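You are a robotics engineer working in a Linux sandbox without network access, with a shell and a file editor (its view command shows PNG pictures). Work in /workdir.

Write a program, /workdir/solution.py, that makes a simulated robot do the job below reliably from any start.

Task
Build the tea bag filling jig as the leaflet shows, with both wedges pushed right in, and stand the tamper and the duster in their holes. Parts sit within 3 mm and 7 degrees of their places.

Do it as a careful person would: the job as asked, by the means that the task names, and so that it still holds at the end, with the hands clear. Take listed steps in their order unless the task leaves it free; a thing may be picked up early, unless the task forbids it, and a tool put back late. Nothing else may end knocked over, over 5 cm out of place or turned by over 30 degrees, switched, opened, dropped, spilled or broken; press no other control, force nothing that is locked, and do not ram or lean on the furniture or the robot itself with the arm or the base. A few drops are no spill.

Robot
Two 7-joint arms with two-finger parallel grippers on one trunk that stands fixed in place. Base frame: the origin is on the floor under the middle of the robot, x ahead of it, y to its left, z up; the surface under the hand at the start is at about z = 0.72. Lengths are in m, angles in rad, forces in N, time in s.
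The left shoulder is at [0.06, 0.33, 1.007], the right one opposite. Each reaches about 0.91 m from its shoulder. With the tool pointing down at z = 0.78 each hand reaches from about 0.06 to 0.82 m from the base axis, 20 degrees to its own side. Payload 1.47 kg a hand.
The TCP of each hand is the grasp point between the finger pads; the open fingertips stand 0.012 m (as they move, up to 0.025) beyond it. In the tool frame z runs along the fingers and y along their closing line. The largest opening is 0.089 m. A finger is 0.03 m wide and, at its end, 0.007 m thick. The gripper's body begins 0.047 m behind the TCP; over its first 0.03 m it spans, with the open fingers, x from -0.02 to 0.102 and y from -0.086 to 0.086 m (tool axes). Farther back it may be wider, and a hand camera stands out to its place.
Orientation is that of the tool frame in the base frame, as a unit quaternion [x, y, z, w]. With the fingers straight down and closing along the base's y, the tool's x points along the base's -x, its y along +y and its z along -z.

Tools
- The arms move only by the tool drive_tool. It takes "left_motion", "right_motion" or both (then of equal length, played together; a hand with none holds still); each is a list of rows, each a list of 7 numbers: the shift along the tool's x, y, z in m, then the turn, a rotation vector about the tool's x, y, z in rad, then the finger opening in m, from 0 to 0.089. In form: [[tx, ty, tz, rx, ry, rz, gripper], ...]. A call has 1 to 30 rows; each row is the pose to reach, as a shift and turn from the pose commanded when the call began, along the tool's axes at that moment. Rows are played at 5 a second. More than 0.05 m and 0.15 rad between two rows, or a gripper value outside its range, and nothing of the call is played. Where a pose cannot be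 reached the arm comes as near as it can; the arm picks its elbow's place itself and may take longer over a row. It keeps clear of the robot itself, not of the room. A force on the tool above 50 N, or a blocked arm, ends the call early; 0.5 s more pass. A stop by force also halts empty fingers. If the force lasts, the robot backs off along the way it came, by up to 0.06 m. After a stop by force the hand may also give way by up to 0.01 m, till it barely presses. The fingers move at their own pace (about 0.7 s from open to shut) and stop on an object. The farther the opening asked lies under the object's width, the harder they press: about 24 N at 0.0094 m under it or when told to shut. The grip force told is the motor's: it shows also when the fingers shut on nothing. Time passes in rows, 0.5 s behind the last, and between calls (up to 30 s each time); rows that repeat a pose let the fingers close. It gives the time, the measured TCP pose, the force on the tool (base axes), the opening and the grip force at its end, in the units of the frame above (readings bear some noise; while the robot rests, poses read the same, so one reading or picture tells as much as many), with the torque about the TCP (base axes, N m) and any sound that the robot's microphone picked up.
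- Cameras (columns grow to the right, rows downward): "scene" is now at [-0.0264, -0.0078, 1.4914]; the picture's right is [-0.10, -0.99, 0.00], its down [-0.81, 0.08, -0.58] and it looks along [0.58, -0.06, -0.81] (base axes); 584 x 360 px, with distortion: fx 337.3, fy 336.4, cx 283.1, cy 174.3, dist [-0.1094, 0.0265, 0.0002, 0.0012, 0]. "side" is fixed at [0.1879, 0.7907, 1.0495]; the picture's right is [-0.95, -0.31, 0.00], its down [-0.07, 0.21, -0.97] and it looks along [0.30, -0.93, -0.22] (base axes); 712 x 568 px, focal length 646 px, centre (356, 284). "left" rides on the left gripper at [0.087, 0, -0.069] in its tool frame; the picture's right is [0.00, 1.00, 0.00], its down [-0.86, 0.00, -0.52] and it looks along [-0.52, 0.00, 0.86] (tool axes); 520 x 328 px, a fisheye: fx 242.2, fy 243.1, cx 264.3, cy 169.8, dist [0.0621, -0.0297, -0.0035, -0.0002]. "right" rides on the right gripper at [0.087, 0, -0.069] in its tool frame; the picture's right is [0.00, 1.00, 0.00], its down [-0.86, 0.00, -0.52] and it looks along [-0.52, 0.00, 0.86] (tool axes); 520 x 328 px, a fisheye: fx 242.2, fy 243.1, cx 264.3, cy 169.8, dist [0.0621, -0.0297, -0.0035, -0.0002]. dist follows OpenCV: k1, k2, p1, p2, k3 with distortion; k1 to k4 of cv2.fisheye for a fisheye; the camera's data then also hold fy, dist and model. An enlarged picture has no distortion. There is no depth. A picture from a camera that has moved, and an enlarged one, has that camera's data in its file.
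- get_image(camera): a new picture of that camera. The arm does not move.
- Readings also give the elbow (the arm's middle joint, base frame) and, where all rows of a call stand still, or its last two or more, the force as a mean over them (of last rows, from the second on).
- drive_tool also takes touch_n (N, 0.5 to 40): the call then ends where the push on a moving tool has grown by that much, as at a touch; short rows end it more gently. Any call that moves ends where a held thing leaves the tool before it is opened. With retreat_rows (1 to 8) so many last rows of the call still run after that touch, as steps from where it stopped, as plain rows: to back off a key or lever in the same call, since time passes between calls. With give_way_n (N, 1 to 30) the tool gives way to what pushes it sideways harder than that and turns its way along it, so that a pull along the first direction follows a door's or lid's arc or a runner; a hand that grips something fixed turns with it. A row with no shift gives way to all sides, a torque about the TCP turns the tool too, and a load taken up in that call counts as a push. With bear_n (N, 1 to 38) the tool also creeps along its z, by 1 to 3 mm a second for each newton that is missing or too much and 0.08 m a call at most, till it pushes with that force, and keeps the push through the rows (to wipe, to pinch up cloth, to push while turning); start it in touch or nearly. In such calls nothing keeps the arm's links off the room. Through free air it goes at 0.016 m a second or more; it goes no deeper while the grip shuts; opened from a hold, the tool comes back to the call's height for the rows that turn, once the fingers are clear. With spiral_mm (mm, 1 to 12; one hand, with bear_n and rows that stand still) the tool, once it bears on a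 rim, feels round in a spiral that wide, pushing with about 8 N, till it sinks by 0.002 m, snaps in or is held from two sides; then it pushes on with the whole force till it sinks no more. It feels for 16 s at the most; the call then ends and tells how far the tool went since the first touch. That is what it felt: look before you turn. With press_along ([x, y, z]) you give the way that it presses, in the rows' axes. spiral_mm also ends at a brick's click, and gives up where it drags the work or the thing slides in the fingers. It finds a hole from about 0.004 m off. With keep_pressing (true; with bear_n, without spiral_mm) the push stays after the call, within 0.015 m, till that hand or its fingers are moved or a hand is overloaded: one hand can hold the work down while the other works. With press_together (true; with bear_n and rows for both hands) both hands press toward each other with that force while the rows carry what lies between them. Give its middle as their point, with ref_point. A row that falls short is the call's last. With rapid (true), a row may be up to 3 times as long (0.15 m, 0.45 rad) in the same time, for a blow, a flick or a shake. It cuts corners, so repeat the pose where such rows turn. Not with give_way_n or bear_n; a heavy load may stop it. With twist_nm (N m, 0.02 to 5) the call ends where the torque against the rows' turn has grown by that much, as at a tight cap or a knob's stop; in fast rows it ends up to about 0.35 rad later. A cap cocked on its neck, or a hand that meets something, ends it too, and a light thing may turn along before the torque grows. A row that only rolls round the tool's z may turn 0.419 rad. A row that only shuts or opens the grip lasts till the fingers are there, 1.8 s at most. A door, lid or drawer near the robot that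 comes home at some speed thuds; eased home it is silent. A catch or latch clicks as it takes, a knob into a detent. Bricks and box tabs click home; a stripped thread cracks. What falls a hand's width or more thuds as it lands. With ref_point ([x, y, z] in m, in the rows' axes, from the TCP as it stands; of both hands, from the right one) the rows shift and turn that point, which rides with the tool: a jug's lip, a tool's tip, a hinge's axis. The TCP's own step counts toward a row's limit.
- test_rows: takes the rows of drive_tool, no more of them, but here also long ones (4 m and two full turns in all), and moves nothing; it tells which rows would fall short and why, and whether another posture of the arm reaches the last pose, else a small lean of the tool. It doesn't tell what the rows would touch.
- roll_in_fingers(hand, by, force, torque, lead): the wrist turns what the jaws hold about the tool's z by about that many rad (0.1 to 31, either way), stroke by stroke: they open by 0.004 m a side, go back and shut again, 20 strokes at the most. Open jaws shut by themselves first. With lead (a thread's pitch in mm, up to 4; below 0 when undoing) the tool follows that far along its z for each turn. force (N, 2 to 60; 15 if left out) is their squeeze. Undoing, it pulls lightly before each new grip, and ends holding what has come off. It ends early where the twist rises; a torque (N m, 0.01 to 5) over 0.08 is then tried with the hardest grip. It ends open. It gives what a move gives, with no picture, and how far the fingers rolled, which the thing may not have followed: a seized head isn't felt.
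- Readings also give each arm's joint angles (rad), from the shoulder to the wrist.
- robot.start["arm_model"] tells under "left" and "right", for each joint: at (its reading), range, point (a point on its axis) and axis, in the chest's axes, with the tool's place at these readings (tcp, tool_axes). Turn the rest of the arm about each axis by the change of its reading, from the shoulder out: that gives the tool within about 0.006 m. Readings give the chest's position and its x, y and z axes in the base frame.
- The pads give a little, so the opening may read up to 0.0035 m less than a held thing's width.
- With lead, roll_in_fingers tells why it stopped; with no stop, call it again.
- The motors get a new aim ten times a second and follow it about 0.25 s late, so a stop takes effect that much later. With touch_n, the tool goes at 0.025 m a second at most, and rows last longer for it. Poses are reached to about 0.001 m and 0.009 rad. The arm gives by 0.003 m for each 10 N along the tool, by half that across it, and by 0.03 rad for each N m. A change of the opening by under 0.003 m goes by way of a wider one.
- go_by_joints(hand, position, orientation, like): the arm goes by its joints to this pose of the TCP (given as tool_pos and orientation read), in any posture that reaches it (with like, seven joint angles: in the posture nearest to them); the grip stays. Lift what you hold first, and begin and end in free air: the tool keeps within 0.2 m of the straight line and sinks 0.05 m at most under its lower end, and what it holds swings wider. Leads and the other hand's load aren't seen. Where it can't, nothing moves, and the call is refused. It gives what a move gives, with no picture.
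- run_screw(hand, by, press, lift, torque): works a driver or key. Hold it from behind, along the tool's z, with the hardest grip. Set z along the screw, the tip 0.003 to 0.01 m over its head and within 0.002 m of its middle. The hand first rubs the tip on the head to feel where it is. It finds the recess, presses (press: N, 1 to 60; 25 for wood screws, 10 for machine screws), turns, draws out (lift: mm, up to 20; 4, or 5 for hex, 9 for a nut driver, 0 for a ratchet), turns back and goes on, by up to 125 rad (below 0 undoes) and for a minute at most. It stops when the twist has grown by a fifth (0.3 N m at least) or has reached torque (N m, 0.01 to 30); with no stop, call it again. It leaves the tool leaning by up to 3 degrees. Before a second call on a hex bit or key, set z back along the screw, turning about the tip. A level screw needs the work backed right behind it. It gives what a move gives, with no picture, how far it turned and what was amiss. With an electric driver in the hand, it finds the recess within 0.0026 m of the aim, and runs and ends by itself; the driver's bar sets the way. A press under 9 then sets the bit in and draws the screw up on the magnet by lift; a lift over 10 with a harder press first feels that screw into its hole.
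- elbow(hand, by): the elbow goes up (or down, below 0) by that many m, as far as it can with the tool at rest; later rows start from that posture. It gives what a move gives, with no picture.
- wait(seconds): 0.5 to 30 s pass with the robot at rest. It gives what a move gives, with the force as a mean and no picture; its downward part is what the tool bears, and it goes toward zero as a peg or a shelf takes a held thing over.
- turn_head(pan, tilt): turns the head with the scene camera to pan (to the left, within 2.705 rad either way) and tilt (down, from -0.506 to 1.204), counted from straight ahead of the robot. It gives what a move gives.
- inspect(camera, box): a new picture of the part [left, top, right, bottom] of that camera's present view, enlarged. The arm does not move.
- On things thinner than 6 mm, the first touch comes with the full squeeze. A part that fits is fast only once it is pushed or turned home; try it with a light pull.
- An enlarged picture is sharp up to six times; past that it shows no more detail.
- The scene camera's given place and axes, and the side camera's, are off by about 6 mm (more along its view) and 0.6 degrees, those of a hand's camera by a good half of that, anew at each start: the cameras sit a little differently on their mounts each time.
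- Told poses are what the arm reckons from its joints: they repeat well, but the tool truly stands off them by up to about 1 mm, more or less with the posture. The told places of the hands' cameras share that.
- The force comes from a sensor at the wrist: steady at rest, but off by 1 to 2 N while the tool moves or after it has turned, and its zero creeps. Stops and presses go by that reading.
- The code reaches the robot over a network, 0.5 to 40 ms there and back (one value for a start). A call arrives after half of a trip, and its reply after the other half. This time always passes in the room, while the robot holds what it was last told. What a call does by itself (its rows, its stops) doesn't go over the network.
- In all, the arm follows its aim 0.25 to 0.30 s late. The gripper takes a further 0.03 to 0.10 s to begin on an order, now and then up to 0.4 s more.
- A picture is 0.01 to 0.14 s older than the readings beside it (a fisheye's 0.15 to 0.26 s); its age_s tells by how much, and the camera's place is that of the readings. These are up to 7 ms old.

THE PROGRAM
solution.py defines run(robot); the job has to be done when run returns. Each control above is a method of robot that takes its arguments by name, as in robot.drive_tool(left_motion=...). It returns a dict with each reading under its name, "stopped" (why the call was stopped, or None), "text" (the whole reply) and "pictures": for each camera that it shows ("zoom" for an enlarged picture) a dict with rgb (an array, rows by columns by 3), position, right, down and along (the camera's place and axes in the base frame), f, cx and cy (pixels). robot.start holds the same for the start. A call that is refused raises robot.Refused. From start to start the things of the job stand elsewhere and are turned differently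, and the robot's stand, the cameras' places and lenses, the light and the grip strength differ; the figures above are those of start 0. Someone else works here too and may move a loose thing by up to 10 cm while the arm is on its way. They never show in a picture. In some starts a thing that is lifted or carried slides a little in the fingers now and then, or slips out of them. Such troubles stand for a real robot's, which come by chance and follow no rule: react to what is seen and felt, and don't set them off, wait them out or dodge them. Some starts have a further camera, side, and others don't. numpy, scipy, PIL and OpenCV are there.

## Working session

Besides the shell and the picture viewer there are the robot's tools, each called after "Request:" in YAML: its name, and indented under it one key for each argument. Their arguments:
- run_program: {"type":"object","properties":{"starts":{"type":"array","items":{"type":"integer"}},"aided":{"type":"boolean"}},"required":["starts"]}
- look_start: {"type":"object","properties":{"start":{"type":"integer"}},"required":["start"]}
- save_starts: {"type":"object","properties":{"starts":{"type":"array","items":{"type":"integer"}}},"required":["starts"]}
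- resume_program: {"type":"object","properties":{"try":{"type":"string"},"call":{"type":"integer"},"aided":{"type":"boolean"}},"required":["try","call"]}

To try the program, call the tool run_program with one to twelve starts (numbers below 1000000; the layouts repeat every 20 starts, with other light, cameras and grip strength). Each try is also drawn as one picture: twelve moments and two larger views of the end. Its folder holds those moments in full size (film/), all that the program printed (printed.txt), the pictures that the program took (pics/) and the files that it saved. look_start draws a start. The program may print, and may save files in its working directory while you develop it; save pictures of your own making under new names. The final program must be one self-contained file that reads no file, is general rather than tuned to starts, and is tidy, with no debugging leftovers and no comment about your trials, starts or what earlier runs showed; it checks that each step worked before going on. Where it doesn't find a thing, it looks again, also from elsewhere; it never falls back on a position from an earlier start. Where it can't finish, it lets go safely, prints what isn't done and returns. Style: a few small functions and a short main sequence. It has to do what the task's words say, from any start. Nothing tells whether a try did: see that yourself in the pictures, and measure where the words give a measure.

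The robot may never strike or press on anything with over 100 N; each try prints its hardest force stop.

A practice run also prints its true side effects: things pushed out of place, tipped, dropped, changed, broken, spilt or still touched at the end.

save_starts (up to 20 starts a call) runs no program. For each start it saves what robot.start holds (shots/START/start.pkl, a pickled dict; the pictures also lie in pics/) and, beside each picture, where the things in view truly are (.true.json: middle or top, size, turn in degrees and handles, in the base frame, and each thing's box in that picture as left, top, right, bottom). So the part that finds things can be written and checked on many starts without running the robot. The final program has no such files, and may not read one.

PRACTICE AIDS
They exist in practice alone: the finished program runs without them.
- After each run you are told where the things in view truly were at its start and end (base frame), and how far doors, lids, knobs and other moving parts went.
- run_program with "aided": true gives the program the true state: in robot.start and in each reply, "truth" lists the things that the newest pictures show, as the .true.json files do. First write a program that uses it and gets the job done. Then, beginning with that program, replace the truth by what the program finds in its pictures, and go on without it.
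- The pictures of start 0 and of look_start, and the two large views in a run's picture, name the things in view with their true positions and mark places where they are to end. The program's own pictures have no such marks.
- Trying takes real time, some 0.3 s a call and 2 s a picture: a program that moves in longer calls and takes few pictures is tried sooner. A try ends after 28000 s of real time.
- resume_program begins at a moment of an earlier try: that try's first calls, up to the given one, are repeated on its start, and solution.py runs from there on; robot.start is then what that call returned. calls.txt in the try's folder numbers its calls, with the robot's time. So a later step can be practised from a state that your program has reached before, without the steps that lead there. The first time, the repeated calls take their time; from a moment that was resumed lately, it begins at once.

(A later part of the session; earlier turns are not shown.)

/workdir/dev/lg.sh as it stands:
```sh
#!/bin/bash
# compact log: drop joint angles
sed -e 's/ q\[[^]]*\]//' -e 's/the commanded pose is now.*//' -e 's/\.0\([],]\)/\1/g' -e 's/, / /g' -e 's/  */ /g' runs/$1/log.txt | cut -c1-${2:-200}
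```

```bash
cd /workdir; for s in 27 34; do echo == $s; dev/lg.sh 018_start$s 190 | grep -v '^ #\|stock\|reg \|vs seat\|held\|seated' | awk '/PLAN bar/{c++} c>=1' | head -42; done
```

```text
== 27
PLAN bar funnel left 5.68 [-33.8 216.4 0. ] [-0.0000e+00 -8.0000e-02 -1.4992e+02] [-100.1 -336. 7.2] [-62.31 -47.61 -64.03]
pick funnel left moved [-0.4 0.3 0.5] [ 0. -0.02 0.42] 1.0 1.0
PLAN bar funnel right 0.22 [ -99.7 -336.3 7.1] [-57.2 -57.28 -76.34] [-100.1 -336. 7.2] [-57.17 -56.94 -76.47]
pick funnel right moved [-2.3 2. 6.4] [1.06 0.52 0.32] 0.89 0.89
PLAN bar funnel right 0.2 [-100.3 -335.6 7. ] [-57.24 -56.66 -76.28] [-100.1 -336. 7.2] [-57.17 -56.94 -76.47]
pick funnel right moved [ 0.3 -6.2 -1.2] [-5. 0.07 -1.46] 0.23 0.86
SETBACK the funnel is not where it was
 base 0.86 [ 0.1 -0.2 -0.1] [ 0. -0.02 0.01]
 find funnel []
 find funnel [0.6 0.56 0.42 0.41 0.33 0.3]
 find funnel [0.49]
 find funnel [0.42]
 find funnel [0.36]
 find funnel [0.37]
 strange [-114. -276. 12.] 0 0.5
 find funnel [1.54 1.05 0.66]
 adopt funnel 1.54 10 [-103.3 -336.5 6.8] [-65.62 50.06 89.97]
PLAN bar funnel right 0.47 [-103.3 -336.5 6.8] [-65.62 50.06 89.97] [ -84.8 -325.4 7.3] [-83.7 34.9 112.02]
pick funnel right moved [0.3 0.1 0.5] [ 0.8 0.23 -0.26] 0.93 0.95
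PLAN bar funnel right 0.19 [ -85.2 -326.1 7.7] [-83.98 35.35 111.52] [ -84.8 -325.4 7.3] [-83.7 34.9 112.02]
pick funnel right moved [ 0.9 0. -0.6] [ 1.75 -0.1 -0.51] 0.96 0.95
PLAN bar funnel right 0.19 [ -84.5 -325.4 6.6] [-83.74 34.99 111.88] [ -84.8 -325.4 7.3] [-83.7 34.9 112.02]
pick funnel right moved [0.1 0.5 0.2] [ 0.49 0.04 -0.16] 0.94 0.95
PLAN bar funnel right 0.18 [ -84.4 -325.3 6.6] [-83.49 35.1 112.29] [ -84.8 -325.4 7.3] [-83.7 34.9 112.02]
pick funnel right moved [0.1 0.2 0.2] [ 0.51 0.12 -0.16] 0.96 0.95
PLAN bar funnel right 0.19 [ -85.4 -325.8 6.6] [-83.93 35. 111.81] [ -84.8 -325.4 7.3] [-83.7 34.9 112.02]
pick funnel right moved [-0.1 -0. 0.1] [ 0.61 0.02 -0.19] 0.94 0.95
PLAN bar funnel right 0.19 [ -84.8 -325.6 6.3] [-83.54 35.22 112.23] [ -84.8 -325.4 7.3] [-83.7 34.9 112.02]
pick funnel right moved [-0.1 0.6 0.4] [ 0.6 0.1 -0.19] 0.92 0.95
PLAN bar funnel right 0.19 [ -84.6 -325.4 6.4] [-83.43 35.17 112.06] [ -84.8 -325.4 7.3] [-83.7 34.9 112.02]
pick funnel right moved [ 0. 0.4 -0.1] [ 0.65 0.11 -0.2 ] 0.94 0.95
PLAN bar funnel right 0.19 [ -85.1 -325.4 6.6] [-83.85 34.93 111.79] [ -84.8 -325.4 7.3] [-83.7 34.9 112.02]
pick funnel right moved [ 0. 0.3 -0.1] [ 0.73 0.03 -0.22] 0.95 0.95
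PLAN bar funnel right 0.19 [ -84.3 -325.4 6.7] [-83.7 34.86 111.74] [ -84.8 -325.4 7.3] [-83.7 34.9 112.02]
pick funnel right moved [ 0.1 0. -0.2] [ 0.57 0.05 -0.18] 0.94 0.95
PLAN bar funnel right 0.18 [ -84.2 -325.1 6.6] [-83.97 35.01 112.27] [ -84.8 -325.4 7.3] [-83.7 34.9 112.02]
pick funnel right moved [-0.2 0.6 -0.2] [ 0.58 0.03 -0.18] 0.92 0.95
PLAN bar funnel right 0.2 [ -84.5 -325.1 6.5] [-83.94 34.23 112.09] [ -84.8 -325.4 7.3] [-83.7 34.9 112.02]
pick funnel right moved [ 0.3 -0.4 0.3] [ 0.69 0.08 -0.21] 0.93 0.95
PLAN bar funnel right 0.2 [ -85.2 -324.4 6.7] [-83.73 34.37 111.96] [ -84.8 -325.4 7.3] [-83.7 34.9 112.02]
pick funnel right moved [ 0.1 0.4 -0.3] [ 0.85 0.11 -0.26] 0.92 0.95
PLAN bar funnel right 0.19 [ -84.6 -325.4 6.7] [-83.96 34.79 112.3 ] [ -84.8 -325.4 7.3] [-83.7 34.9 112.02]
== 34
PLAN bar bar right 3.08 [-102.8 -3.8 0.6] [-1.500e-01 1.000e-02 9.105e+01] [ 20. 0. 103.] [-0. 0. 90.]
pick bar right moved [-0.2 0.4 -0. ] [0.01 0. 0.07] 1.0 0.77
PLAN wedge wedge left 2.11 [-1.241e+02 2.180e+02 -2.000e-01] [ -0.2 -0.13 -110.6 ] [-160. 69.8 0. ] [-2.000e-02 2.000e-02 -8.986e+01]
pick wedge left moved [-0.7 -0.5 -0.8] [-0.02 -0.05 -0.56] 0.92 0.92
PLAN wedge funnel left 5.11 [-1.764e+02 3.248e+02 -1.000e-01] [ 0.13 0.71 44.35] [-195.4 -125.6 7.2] [-28.89 69.53 38.65]
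pick funnel left moved [0.7 0.9 0.2] [-0.23 -0.4 0.22] 0.89 0.94
PLAN wedge wedge left 7.04 [-1.971e+02 2.704e+02 -1.000e-01] [ 0.11 -0.01 4.66] [-169.9 309.8 -0. ] [-2.000e-02 2.000e-02 -8.986e+01]
pick wedge left moved [-1.8 -0.7 -0.7] [-0.04 0.07 -0.61] 0.88 0.86
PLAN wedge funnel right 0.04 [-195.5 -126. 5.2] [ -83.84 -34.78 -112.11] [-195.4 -125.6 7.2] [ -83.8 -34.82 -112.05]
pick funnel right moved [ 1.6 -0.7 -0.8] [-0.31 0.14 -0.11] 0.93 0.86
PLAN wedge funnel right 0.04 [-196.3 -125.9 7. ] [ -83.61 -34.94 -112.25] [-195.4 -125.6 7.2] [ -83.8 -34.82 -112.05]
pick funnel right moved [-0.3 0.6 -0.3] [ 0.15 -0.07 0.04] 0.93 0.88
PLAN wedge funnel right 0.04 [-195.6 -126.1 7.4] [ -83.67 -35.03 -111.84] [-195.4 -125.6 7.2] [ -83.8 -34.82 -112.05]
pick funnel right moved [-0.6 -0.1 0.1] [0.07 0.04 0.02] 0.91 0.89
PLAN wedge funnel right 0.04 [-195.8 -125.7 6.8] [ -83.57 -34.78 -112.33] [-195.4 -125.6 7.2] [ -83.8 -34.82 -112.05]
pick funnel right moved [-0.2 0. -0. ] [ 0.08 -0.14 0.01] 0.93 0.89
PLAN wedge funnel right 0.05 [-195.6 -126. 3. ] [ -83.81 -35.13 -111.6 ] [-195.4 -125.6 7.2] [ -83.8 -34.82 -112.05]
pick funnel right moved [1.4 0.7 4. ] [0.72 0.56 0.21] 0.77 0.87
PLAN wedge funnel right 0.05 [-194.9 -125.5 6.6] [ -83.97 -35.13 -112.1 ] [-195.4 -125.6 7.2] [ -83.8 -34.82 -112.05]
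pick funnel right moved [-0.2 -0.7 0.8] [-0.32 0.22 -0.09] 0.92 0.88
PLAN wedge funnel right 0.04 [-194.7 -125.7 6.9] [ -83.47 -34.87 -112.38] [-195.4 -125.6 7.2] [ -83.8 -34.82 -112.05]
pick funnel right moved [-0. -0.3 -0.2] [-0.08 -0.24 -0.02] 0.93 0.89
PLAN wedge funnel right 0.04 [-195.4 -125.5 6.4] [ -83.4 -34.79 -112.39] [-195.4 -125.6 7.2] [ -83.8 -34.82 -112.05]
pick funnel right moved [ 0.3 -0. -0. ] [ 0.22 -0.24 0.05] 0.9 0.89
PLAN wedge funnel right 0.04 [-195.4 -125.3 6.9] [ -83.58 -34.62 -112.04] [-195.4 -125.6 7.2] [ -83.8 -34.82 -112.05]
pick funnel right moved [-0.1 0.1 -0.2] [-0.22 -0.12 -0.06] 0.93 0.88
PLAN wedge funnel right 0.05 [-195.2 -125.5 7. ] [ -83.93 -34.9 -112.34] [-195.4 -125.6 7.2] [ -83.8 -34.82 -112.05]
pick funnel right moved [-0.2 0.2 -0.1] [0.11 0.07 0.04] 0.94 0.88
PLAN wedge funnel right 0.04 [-194.7 -124.9 6.7] [ -83.23 -34.75 -112.37] [-195.4 -125.6 7.2] [ -83.8 -34.82 -112.05]
pick funnel right moved [-0.1 -0. -0. ] [ 0.04 -0.38 0.03] 0.92 0.89
PLAN wedge funnel right 0.04 [-195.4 -125.4 7.1] [ -83.87 -34.59 -112.09] [-195.4 -125.6 7.2] [ -83.8 -34.82 -112.05]
pick funnel right moved [-0.3 -0.1 0.1] [-0.17 0.01 -0.06] 0.91 0.88
PLAN wedge funnel right 0.04 [-195. -126. 7.1] [ -83.73 -35.16 -112.04] [-195.4 -125.6 7.2] [ -83.8 -34.82 -112.05]
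pick funnel right moved [-0.4 0.3 0.1] [0.35 0.11 0.1 ] 0.93 0.88
PLAN wedge funnel right 0.04 [-195.8 -125.6 7.5] [ -83.99 -34.82 -111.91] [-195.4 -125.6 7.2] [ -83.8 -34.82 -112.05]
pick funnel right moved [-0.4 0.1 -0.6] [0.44 0.14 0.14] 0.95 0.88
PLAN wedge funnel right 0.04 [-195.2 -126.1 7.3] [ -83.87 -34.97 -111.97] [-195.4 -125.6 7.2] [ -83.8 -34.82 -112.05]
pick funnel right moved [-0.5 -0.5 -0.2] [0.2 0.13 0.04] 0.92 0.89
PLAN wedge funnel right 0.05 [-195.7 -125.3 6.6] [ -84. -34.91 -112.15] [-195.4 -125.6 7.2] [ -83.8 -34.82 -112.05]
pick funnel right moved [-0.5 0.4 1.7] [-0.02 0.18 -0.01] 0.92 0.88
PLAN wedge funnel right 0.05 [-194.9 -126.3 7.7] [ -84.15 -35.08 -111.58] [-195.4 -125.6 7.2] [ -83.8 -34.82 -112.05]
pick funnel right moved [-0.6 0.1 -0.4] [0.25 0.34 0.06] 0.91 0.87
```

```bash
cd /workdir; grep -h 'held' runs/01[78]_*/log.txt | grep -v SETB | grep -v '#' | python -c "
import sys,re
import numpy as np
Q=[]
for l in sys.stdin:
    v=[float(x) for x in re.findall(r'-?\d+\.?\d*(?:e[+-]\d+)?',l)]
    Q.append(v[6])
    if max(map(abs,v[:3]))>3 or abs(v[4])>3 or v[6]<0.75: print(l.strip())
print(len(Q),np.percentile(Q,[5,10,25,50]))"; dev/lg.sh 018_start29 170 | grep -B14 'not seen in the hand' | head -50
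```

```text
held [ 0.2 -0.6 -0.5] [-0.07  0.4  -0.13] 0.74 0.36
held [ 0.  -0.1  0.2] [0.11 0.49 0.07] 0.74 0.43
held [ 0.3 -0.3 -0.1] [-0.    0.16  0.06] 0.7 0.31
held [-0.4  0.1  0.4] [0.03 0.24 0.12] 0.74 0.3
held [ 0.6  0.  -0.4] [ 0.4   0.25 -0.1 ] 0.74 0.46
held [ 0.1 -0.2  0. ] [0.04 0.1  0.02] 0.7 0.29
held [-1.2  0.1  2.2] [ 0.16 -0.06  0.4 ] 0.73 0.5
held [-0.4 -0.   0.3] [-0.    0.53  0.04] 0.68 0.32
held [-0.4 -0.3 -3.4] [-0.05 -0.56  0.19] 0.88 0.53
held [0.2 1.1 5.6] [ 0.26  0.51 -0.16] 0.98 0.66
held [-2.6  0.   0. ] [-0.09  1.78 -0.22] 0.67 0.64
held [-0.2  0.7  0.3] [-0.13 -0.04 -0.14] 0.63 0.56
held [-0.4  0.2 -5. ] [ 0.06  0.23 -0.01] 0.91 0.66
held [-1.  -1.8  3.2] [-0.16  0.67  0.03] 0.85 0.47
held [-0.5 -0.   0. ] [0.16 0.2  0.01] 0.73 0.34
held [ 0.7 -1.9  6.3] [-0.09  0.39 -0.25] 0.74 0.42
held [ 0.1  0.3 -0.4] [ 0.08 -0.08  0.11] 0.7 0.25
held [-3.2 -0.4  4.6] [-0.2   4.12 -0.45] 0.92 0.71
held [-0.5  0.2  0.3] [-0.06 -0.22  0.01] 0.72 0.89
held [-0.5 -0.1 -1.3] [ 0.88  5.96 -0.23] 0.78 0.85
held [-0.8  0.4 -0.2] [ 1.41 -0.01 -0.02] 0.69 0.88
held [-1.6 -0.4 -0.4] [-1.01  6.1   0.21] 0.82 0.83
held [-1.5 -0.6 -0.7] [-0.09  6.34 -0.17] 0.87 0.8
held [-0.4 -0.4  1.8] [ 0.7  -0.19 -0.2 ] 0.73 0.84
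held [-2.1  0.7 -1.4] [ 0.05  5.91 -0.29] 0.74 0.76
held [-0.3  0.6 -0.4] [ 0.36  0.06 -0.14] 0.73 0.8
held [-0.8  0.2  0.5] [-0.12  0.24 -0.18] 0.72 0.32
held [ 1.5 -0.5  6.1] [-0.1  -4.06 -0.11] 0.8 0.52
held [-0.5 -0.4 -0.2] [-0.31  0.57 -0.07] 0.64 0.48
held [-0.9  0.1  0.6] [ 0.48 -0.26 -0.16] 0.72 0.45
held [0.4 0.1 0. ] [ 0.3  -0.06  0.02] 0.69 0.48
held [0.2 0.5 1.9] [ 0.33 -1.21  0.29] 0.67 0.57
held [-0.1  0.2  1.6] [ 0.28 -0.39  0.29] 0.73 0.6
held [ 0.2  0.2 -0.2] [ 0.42 -0.53  0.01] 0.73 0.63
held [ 0.5  0.1 -0.1] [ 0.13 -0.46  0.05] 0.71 0.61
held [-0.6  0.2 -0.4] [0.75 0.86 0.17] 0.72 0.6
held [-4.1 -0.8  1.6] [0.55 2.61 0.  ] 0.71 0.58
held [-1.4  0.7  0.7] [0.01 0.18 0.22] 0.65 0.5
held [ 0.  -0.3  0.2] [0.33 0.38 0.06] 0.72 0.48
held [-1.6  0.5  1.6] [0.2  0.77 0.11] 0.62 0.54
held [-0.  -0.2 -0.2] [ 0.03 -0.13  0.08] 0.67 0.48
held [-0.3  0.5  0.5] [-0.15 -0.21 -0.03] 0.71 0.54
held [ 0.5 -0.7  4.5] [-0.11 -1.53  0.12] 0.94 0.76
held [-3.4 -0.9 -0.1] [ 0.04 -0.58 -0.12] 0.74 0.58
held [-1.1  1.5 -0.7] [-0.11  0.65 -0.18] 0.74 0.68
held [-1.5 -0.1  0.4] [ 0.04 -0.19  0.02] 0.7 0.17
held [-0.1  0.1 -0. ] [0.04 0.47 0.01] 0.68 0.78
held [ 0.2 -0.1  0.1] [ 0.15  0.25 -0.09] 0.7 0.44
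held [-1.3  0.1  1.1] [-0.19  0.26 -0.38] 0.73 0.48
held [-4.4 -1.3  4.9] [ 0.13 -0.08 -0.03] 0.65 0.6
held [-0.9  0.5  0.8] [-0.38  0.39  0.1 ] 0.43 0.39
held [-3.2  1.4  0. ] [ 0.24  3.03 -0.04] 0.39 0.42
held [-1.8  1.2  7. ] [ 0.03  0.77 -0.15] 0.76 0.49
held [ 0.3 -0.3  0. ] [ 0.16  0.13 -0.05] 0.74 0.43
held [ 1.4 -0.5 -0.3] [ 0.19 -0.31  0.06] 0.65 0.52
held [-0.4  0.9  7.6] [ 0.14  1.65 -0.08] 0.88 0.49
held [-3.3 -0.3  1.1] [0.16 1.34 0.43] 0.88 0.57
held [-4.6 -0.2  6.7] [-0.08  4.22  0.17] 0.8 0.59
held [ 1.4 -0.2 -0.5] [-0.16 -4.   -0.04] 0.97 0.6
held [-0.7  0.2  0.1] [0.24 0.49 0.04] 0.72 0.54
held [-0.5 -0.1  1. ] [-0.6  -0.23  0.02] 0.68 0.48
held [-1.3  0.2  1.3] [0.03 0.12 0.33] 0.73 0.51
held [-0.2 -0.3  0.4] [ 0.17  0.14 -0.02] 0.74 0.46
held [-2.3  1.1  5.1] [ 0.    0.48 -0.28] 0.97 0.61
held [1.2 0.4 0.8] [ 0.08 -3.74 -0.3 ] 0.84 0.77
held [1.2 0.1 0.5] [ 0.07 -3.84  0.07] 0.86 0.82
held [ 0.1 -0.6  0.3] [-0.31  1.14  0.  ] 0.73 0.74
held [1.8 0.5 1.1] [ 0.46 -0.1  -0.21] 0.74 0.47
held [-0.5  1.1  6.5] [0.15 1.45 0.11] 0.68 0.5
held [1.2 0.8 5.3] [ 0.11 -0.06  0.09] 0.79 0.45
held [-0.1 -0.5  1.5] [ 0.09 -0.15 -0.49] 0.72 0.51
held [-3.2  0.5  0.6] [ 0.26  0.42 -0.14] 0.95 0.62
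held [ 1.7 -0.8  0.2] [-0.   -3.41  0.09] 0.83 0.71
held [-4.9 -0.   3.3] [ 0.02  2.19 -0.03] 0.71 0.55
held [-0.4 -0.   0.9] [ 0.03 -2.02 -0.04] 0.73 0.5
held [-2.6 -0.1 -1.5] [0.03 6.18 0.05] 0.71 0.53
held [-1.1 -0.2  1.1] [0.07 0.36 0.11] 0.69 0.51
held [-1.9  0.1  1.8] [ 0.04 -1.36  0.25] 0.7 0.52
held [-3.4  0.1  0.5] [0.04 4.18 0.09] 0.71 0.53
held [-3.  -0.1 -1.5] [0.02 6.84 0.01] 0.73 0.53
held [-2.9 -0.1 -1.2] [-0.04  6.39 -0.06] 0.75 0.54
held [-1.8  0.   1.7] [ 0.05 -1.2   0.16] 0.72 0.52
held [-0.7 -0.7 -0.1] [0.27 0.11 0.24] 0.66 0.48
held [ 0.  -0.3 -0.1] [ 0.26  0.25 -0.09] 0.72 0.46
held [-1.2 -0.7  0.8] [-0.35  0.55  0.11] 0.65 0.46
held [ 0.4  0.1 -0.7] [ 0.08 -0.4   0.03] 0.68 0.43
held [-2.1  0.6 -4.1] [ 0.   -0.01  0.39] 0.85 0.56
held [-0.6  0.4 -0.6] [-0.13  0.83 -0.01] 0.69 0.73
held [ 0.6  0.5 -1.4] [ 0.39  0.16 -0.01] 0.56 0.62
held [ 0.4 -0.   0. ] [ 0.41 -0.97 -0.  ] 0.65 0.62
held [0.4 0.8 0.7] [-0.13 -1.82 -0.13] 0.7 0.58
held [-0.3 -1.2  7.8] [-1.91  0.44  0.  ] 0.94 0.67
463 [0.691 0.73  0.78  0.86 ]
 adopt wedge 1.58 10 [-1.892e+02 3.902e+02 -1.000e-01] [ 1.000e-02 -2.000e-02 -4.666e+01]
 adopt wedge 1.48 10 [-169.6 235.2 0. ] [-1.000e-02 2.000e-02 3.528e+01]
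PLAN holder holder right 0.04 [-198.4 -219.9 0.3] [-0.08 -0.13 73.61] [ 20. -93. 8.] [ 0. 0. 90.]
 #42 92s r drive [0 0 0 0 0 0 50] -> [590.5 -446.2 1050] F[0.2 2.1 -1.7] g50.0 
 #43 94s r go_by -> [491 -385.4 842.4] F[0.1 1.9 -1.9] g50.0 
pick holder right moved [ 0.6 -0.1 1. ] [-0.02 -0.33 0.65] 0.9 0.86
 #46 98s r drive [-0.5 0.5 68.9 1.5 -5.1 -7.8 50] {'touch_n': 5} -> [490.9 -384.7 773.4] F[-0.4 -0.1 0.3] g50.0 
 #47 100s r drive [0 0 0 0 0 0 22] -> [490.8 -384.7 773.8] F[-0.1 0.2 0.2] g34.0 
 #48 101s r drive [-0.5 -0.3 -80 0 -0 0 22] -> [491.1 -385 853.8] F[0 -0.1 -0.6] g34.0 
 #49 104s r go_by -> [709.5 -258.5 878.7] F[0.4 0.2 -0.8] g34.0 
 #50 105s r drive [0 0 60 0 0 -0 22] -> [710.3 -258.3 819.4] F[0 0.2 0] g33.3 
 reg [-0.3 0.9 -0.2] [-0.05 -0.01 0.01] 0.95 0.42
 reg [ 0.2 0.2 -0.2] [-0.01 0.05 -0.01] 0.85 0.72
 held [-0.9 0.5 0.8] [-0.38 0.39 0.1 ] 0.43 0.39
SETBACK the holder is not seen in the hand
 #54 109s r drive [0 0 -20 0 0 -0 22] -> [709.8 -258.5 839.2] F[0.6 0.4 0] g29.3 
 #55 111s r go_by -> [519.6 -395.5 897.3] F[-0.1 -0.9 0.7] g29.3 
 #56 112s r drive [-0 0 100 0 0 -0 22] -> [523.9 -395.9 808.4] F[-2.4 -0.4 19.1] g29.3 
 held [-3.2 1.4 0. ] [ 0.24 3.03 -0.04] 0.39 0.42
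SETBACK the holder is not seen in the hand
```

```bash
cd /workdir; dev/lg.sh 018_start37 170 | grep -v 'stock\|go_by' | awk '/PINCH/{c++} c>=1' | grep -v 'reg \|vs seat' | grep -A9 'PINCH' | head -64; dev/lg.sh 018_start37 170 | grep 'stock wedge\|SETB'| head; echo; dev/lg.sh 018_start29 190 | grep 'PLAN\|SETB\|PINCH\|seated' | head -40 | tail -26
```

```text
PINCH right 12.0
 #273 399s r drive [0 0 0 0 0 0 58] -> [660.3 -291.7 944.4] F[0 -0.1 0.1] g57.9 
 #275 403s r drive [-0 0.1 30.1 0 2 -3.4 58] {'touch_n': 4} -> [660.3 -270 869.3] F[-0.1 0.1 0] g57.9 
 #276 405s r drive [0.1 -2.3 -0.3 -2 2 -1.4 40.4] -> [660.3 -267.3 870.1] F[0 -0.2 0.1] g40.0 
 #277 406s r drive [0.1 -3.8 0.5 -0 -6 8.6 32] -> [661 -263.5 869.4] F[-0.1 -0.5 0.1] g32.0 
 #278 412s r drive [0 0 0 0 0 0 0] -> [661 -263.8 869.6] F[0 -1.4 0.4] g32.0 
 #280 414s r drive [0 0 0 0 0 0 50] -> [661 -263.8 869.6] F[0 -0.2 0.1] g49.9 
 #281 416s r drive [-0.1 0.1 -60 -0 0 -0 50] -> [660.5 -263.8 929.5] F[0 -0.3 -0.1] g49.9 
 seated [ 0.5 -0.2 -0.4] [ 0.11 -0.64 -0.43] 0.9 0.57
PLAN wedge wedge left 2.6 [-144.4 292.8 0. ] [-1.0000e-02 0.0000e+00 -1.6906e+02] [ 20. 145.5 115. ] [ 0. 0. 90.]
--
PINCH left 12.8
 #313 455s l drive [0 0 0 0 0 0 58.8] -> [661 64 946.5] F[-0.1 0 0.1] g58.9 
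 #314 456s l drive [8.1 -0.1 -39.2 -0 -0 -0 58.8] -> [661.1 64 985.8] F[-0.2 0.1 -0.1] g58.9 
 #316 460s l drive [0 -0.4 29.7 0 -0 0.6 58.8] {'touch_n': 4} -> [661.1 40.1 869.6] F[-0.2 -0.2 -0.1] g58.9 
 #317 462s l drive [-0.1 -1.1 0 0 2 2.6 41] -> [661.9 38.8 869.9] F[0.1 0 -0.2] g40.8 
 #318 463s l drive [0.7 -4.3 0.3 0 -0 -5.4 32] -> [660.3 35.1 869.9] F[-0.1 -0.3 -0.2] g32.0 
 #319 469s l drive [0 0 0 0 0 0 0] -> [660.3 35.1 870] F[0 0.2 0.3] g32.0 
 #321 471s l drive [0 0 0 0 0 0 50] -> [660.3 35.1 870] F[-0.1 0 -0.2] g49.9 
 #322 473s l drive [0.1 -0 -60 -0 -0 -0 50] -> [660.4 35.5 929.6] F[-0.1 0.3 0] g49.9 
 seated [ 0.3 0.6 -0.5] [ 0.1 -0.41 -0.78] 1.0 0.52
--
PINCH right 2.8
 #505 744s r drive [0 0 0 0 0 0 48.8] -> [540.6 -394.1 1047.6] F[-0.6 -0.3 -0.3] g48.8 
 #507 748s r drive [-0 0 20 0 -0 0 48.8] -> [660.4 -264.7 900.6] F[-0.1 0.3 0.2] g48.8 
 #508 749s r drive [-0.2 0.2 30.9 0.2 -1.8 0.1 48.8] {'touch_n': 4} -> [660.5 -265.1 890.4] F[0.1 -0.3 0.2] g48.8 stopped in row 2 (right hand): the force on the tool cha
SETBACK the fingers met something on the way to the wedge
 #509 751s l drive [0 0 0 0 0 0 89] -> [259.8 379.9 1060] F[0.1 0 0.1] g88.8 
 #510 752s r drive [-0 -0.1 -40 -0 0 0 48.8] -> [659.9 -265 929.1] F[0 0 -0.1] g48.8 
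 #512 755s r drive [0 0 0 0 0 0 89] -> [260 -440.3 1059.6] F[0 0 0.2] g88.8 
 base 0.84 [ 0.1 -0.2 -0. ] [ 0.02 -0.02 0.02]
PINCH right 2.9
 #544 807s r drive [0 0 0 0 0 0 48.9] -> [540.8 -394.5 1047.5] F[-0.6 -0.3 0.2] g48.8 
 #546 811s r drive [-0 0 20 0 0 0 48.9] -> [660.4 -265 899.7] F[0.5 -0.1 -0.3] g48.8 
 #547 812s r drive [-0.1 0.2 30 -3.6 2.5 -4.2 48.9] {'touch_n': 4} -> [660.8 -265.7 889] F[0 -0.7 1.5] g48.8 stopped in row 2 (right hand): the force on the tool changed 
SETBACK the fingers met something on the way to the wedge
 #548 813s l drive [0 0 0 0 0 0 89] -> [259.7 379.8 1060] F[-0.1 -0.2 0.2] g88.8 
 #549 814s r drive [0.2 -0.2 -40 -0 0 0 48.9] -> [659.9 -265.2 928.7] F[-0.2 0 0] g48.8 
 #551 818s r drive [0 0 0 0 0 0 89] -> [260.1 -439.7 1059] F[0.1 -0.1 0] g88.8 
 base 0.84 [-0.1 0.1 0.1] [ 0.01 -0.01 -0.01]
PINCH right 2.7
 #583 871s r drive [0 0 0 0 0 0 48.7] -> [541.1 -394.3 1047.6] F[-0.5 -0.5 -0.2] g48.8 
 #585 874s r drive [-0 0 20 0 0 0 48.7] -> [660.1 -265 899.8] F[0.1 0.3 -0.2] g48.8 
 #586 876s r drive [-0 0.1 30 4.6 2.7 -6 48.7] {'touch_n': 4} -> [660.6 -265.8 889.6] F[-0.1 -0.5 1.5] g48.8 stopped in row 2 (right hand): the force on the tool changed 
SETBACK the fingers met something on the way to the wedge
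 #587 877s l drive [0 0 0 0 0 0 89] -> [259.9 379.8 1060] F[-0.2 -0.3 0.3] g88.8 
 #588 878s r drive [0.1 -0.2 -40 -0 -0 -0 48.7] -> [660 -264.6 927.7] F[-0.4 0.2 -0.7] g48.8 
 #590 882s r drive [0 0 0 0 0 0 89] -> [260 -439.8 1059.9] F[-0.1 -0.2 -0.1] g88.8 
 base 0.85 [-0. 0. 0.] [ 0.02 -0.01 0.04]
PINCH right 2.8
 #622 935s r drive [0 0 0 0 0 0 48.8] -> [540.7 -394.7 1047.6] F[-0.6 -0.2 -0.1] g48.8 
 #624 938s r drive [-0 0 20 0 0 -0 48.8] -> [660.6 -265.2 899.8] F[0 -0.1 0] g48.8 
 #625 940s r drive [-0.5 -0 30.1 0.9 3 -4.7 48.8] {'touch_n': 4} -> [660.4 -265.7 889.5] F[0 -0.6 1.4] g48.8 stopped in row 2 (right hand): the force on the tool changed 
SETBACK the fingers met something on the way to the wedge
 #626 941s l drive [0 0 0 0 0 0 89] -> [260.2 380 1060.6] F[-0.1 -0.3 0.3] g88.8 
 #627 942s r drive [0.2 0 -40 -0 0 -0 48.8] -> [659.3 -264.8 928.6] F[0 0 -0.4] g48.8 
 #629 946s r drive [0 0 0 0 0 0 89] -> [259.7 -439.8 1060.1] F[0 0.1 0.1] g88.8 
 base 0.84 [ 0.1 0. -0. ] [ 0. -0.01 -0.06]
PINCH right 2.7
 #661 996s r drive [0 0 0 0 0 0 48.7] -> [540.9 -394.7 1048.1] F[-0.6 -0.2 -0.2] g48.8 
 #663 999s r drive [-0 0 20 -0 0 0 48.7] -> [659.8 -264.9 899.4] F[0.3 -0.3 -0.4] g48.8 
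 #664 1001s r drive [0.2 0.2 29.7 -1.1 -0.8 -1.7 48.7] {'touch_n': 4} -> [660.8 -265.5 888.5] F[-0.1 -0.3 1.1] g48.8 stopped in row 2 (right hand): the force on the tool 
SETBACK the fingers met something on the way to the wedge
 #665 1002s l drive [0 0 0 0 0 0 89] -> [260.1 379.9 1060.1] F[-0.3 -0.3 0.3] g88.8 
 stock wedge True 0.59 1.11 [0.5 0.4 1. ] [-0.01 -0.33 0.77]
 stock wedge True 0.7 1.36 [-0.2 -0.2 0.5] [ 0.03 -0.15 0.42]
SETBACK the fingers met something on the way to the wedge
 stock wedge True 0.68 1.35 [-0.5 0.1 0.3] [ 0.04 -0.08 -0.08]
 stock wedge True 0.85 1.47 [ 0.1 0. -0.5] [-0.11 0.04 0.03]
SETBACK the fingers met something on the way to the wedge
 stock wedge True 0.69 1.29 [0. 0.1 0.3] [-0.09 -0.16 -0.52]
 stock wedge True 0.85 1.48 [-0.2 -0.1 0. ] [-0.05 -0.06 0.14]
SETBACK the fingers met something on the way to the wedge
 stock wedge True 0.71 1.34 [ 0.2 -0. -0.1] [ 0.02 -0.08 0.02]

PLAN holder holder right 0.23 [ -90.2 -240.2 0.9] [-1.0e-02 -9.0e-02 4.5e+01] [20. 93. 8.] [-0. 0. 90.]
 seated [-0.5 -0.7 0.8] [-0.18 -0.26 0.03] 0.86 0.76
PLAN upright upright right 0.43 [-1.184e+02 -3.265e+02 1.000e-01] [1.6000e-01 6.0000e-02 1.7666e+02] [ 20. -140. 8.] [ -0. -0. -90.]
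 seated [-0.1 -0.1 0.1] [ 0.23 0.1 -0.03] 0.91 0.83
PLAN upright upright right 0.7 [-5.620e+01 -3.642e+02 1.000e-01] [1.1000e-01 1.0000e-01 1.4265e+02] [ 20. 140. 8.] [ -0. -0. -90.]
 seated [-0.1 -0.9 0.1] [-0.37 -0.11 0. ] 0.96 0.83
PLAN bar bar right 1.93 [-1.053e+02 -1.000e-01 4.000e-01] [-4.000e-02 -8.000e-02 9.191e+01] [ 20. 0. 103.] [-0. 0. 90.]
 seated [-0.2 -0.5 1. ] [ 0.24 -0.05 0.1 ] 0.98 0.93
PLAN wedge wedge right 2.54 [-1.893e+02 3.902e+02 -2.000e-01] [ 0.1 -0.18 -46.77] [ 20. -145.5 115. ] [ 0. 0. -90.]
 seated [13.5 0.3 -0.4] [-0.03 0.04 0.82] 0.93 0.56
PINCH right 13.5
 seated [ 0.3 0. -0.4] [ 0.15 -0.51 -0.65] 0.96 0.57
PLAN wedge wedge right 3.72 [-1.697e+02 2.349e+02 1.000e-01] [-0.12 0.11 35.38] [-1.699e+02 -6.020e+01 -1.000e-01] [3.000e-02 0.000e+00 9.009e+01]
SETBACK there is no way to bring a wedge to its seat
PLAN wedge wedge left 2.87 [-169.7 -58. -0.2] [ 0.33 -0.54 90.14] [ 20. 145.5 115. ] [-0. 0. 90.]
 seated [12.7 -0.2 -0.5] [-0.01 -0.31 -0.16] 0.92 0.62
SETBACK the wedge is out of reach
SETBACK the wedge is out of reach
SETBACK the wedge is out of reach
SETBACK the wedge is out of reach
SETBACK the wedge is out of reach
SETBACK the wedge is out of reach
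SETBACK the wedge is out of reach
SETBACK the wedge is out of reach
SETBACK the wedge is out of reach
SETBACK the wedge is out of reach
```

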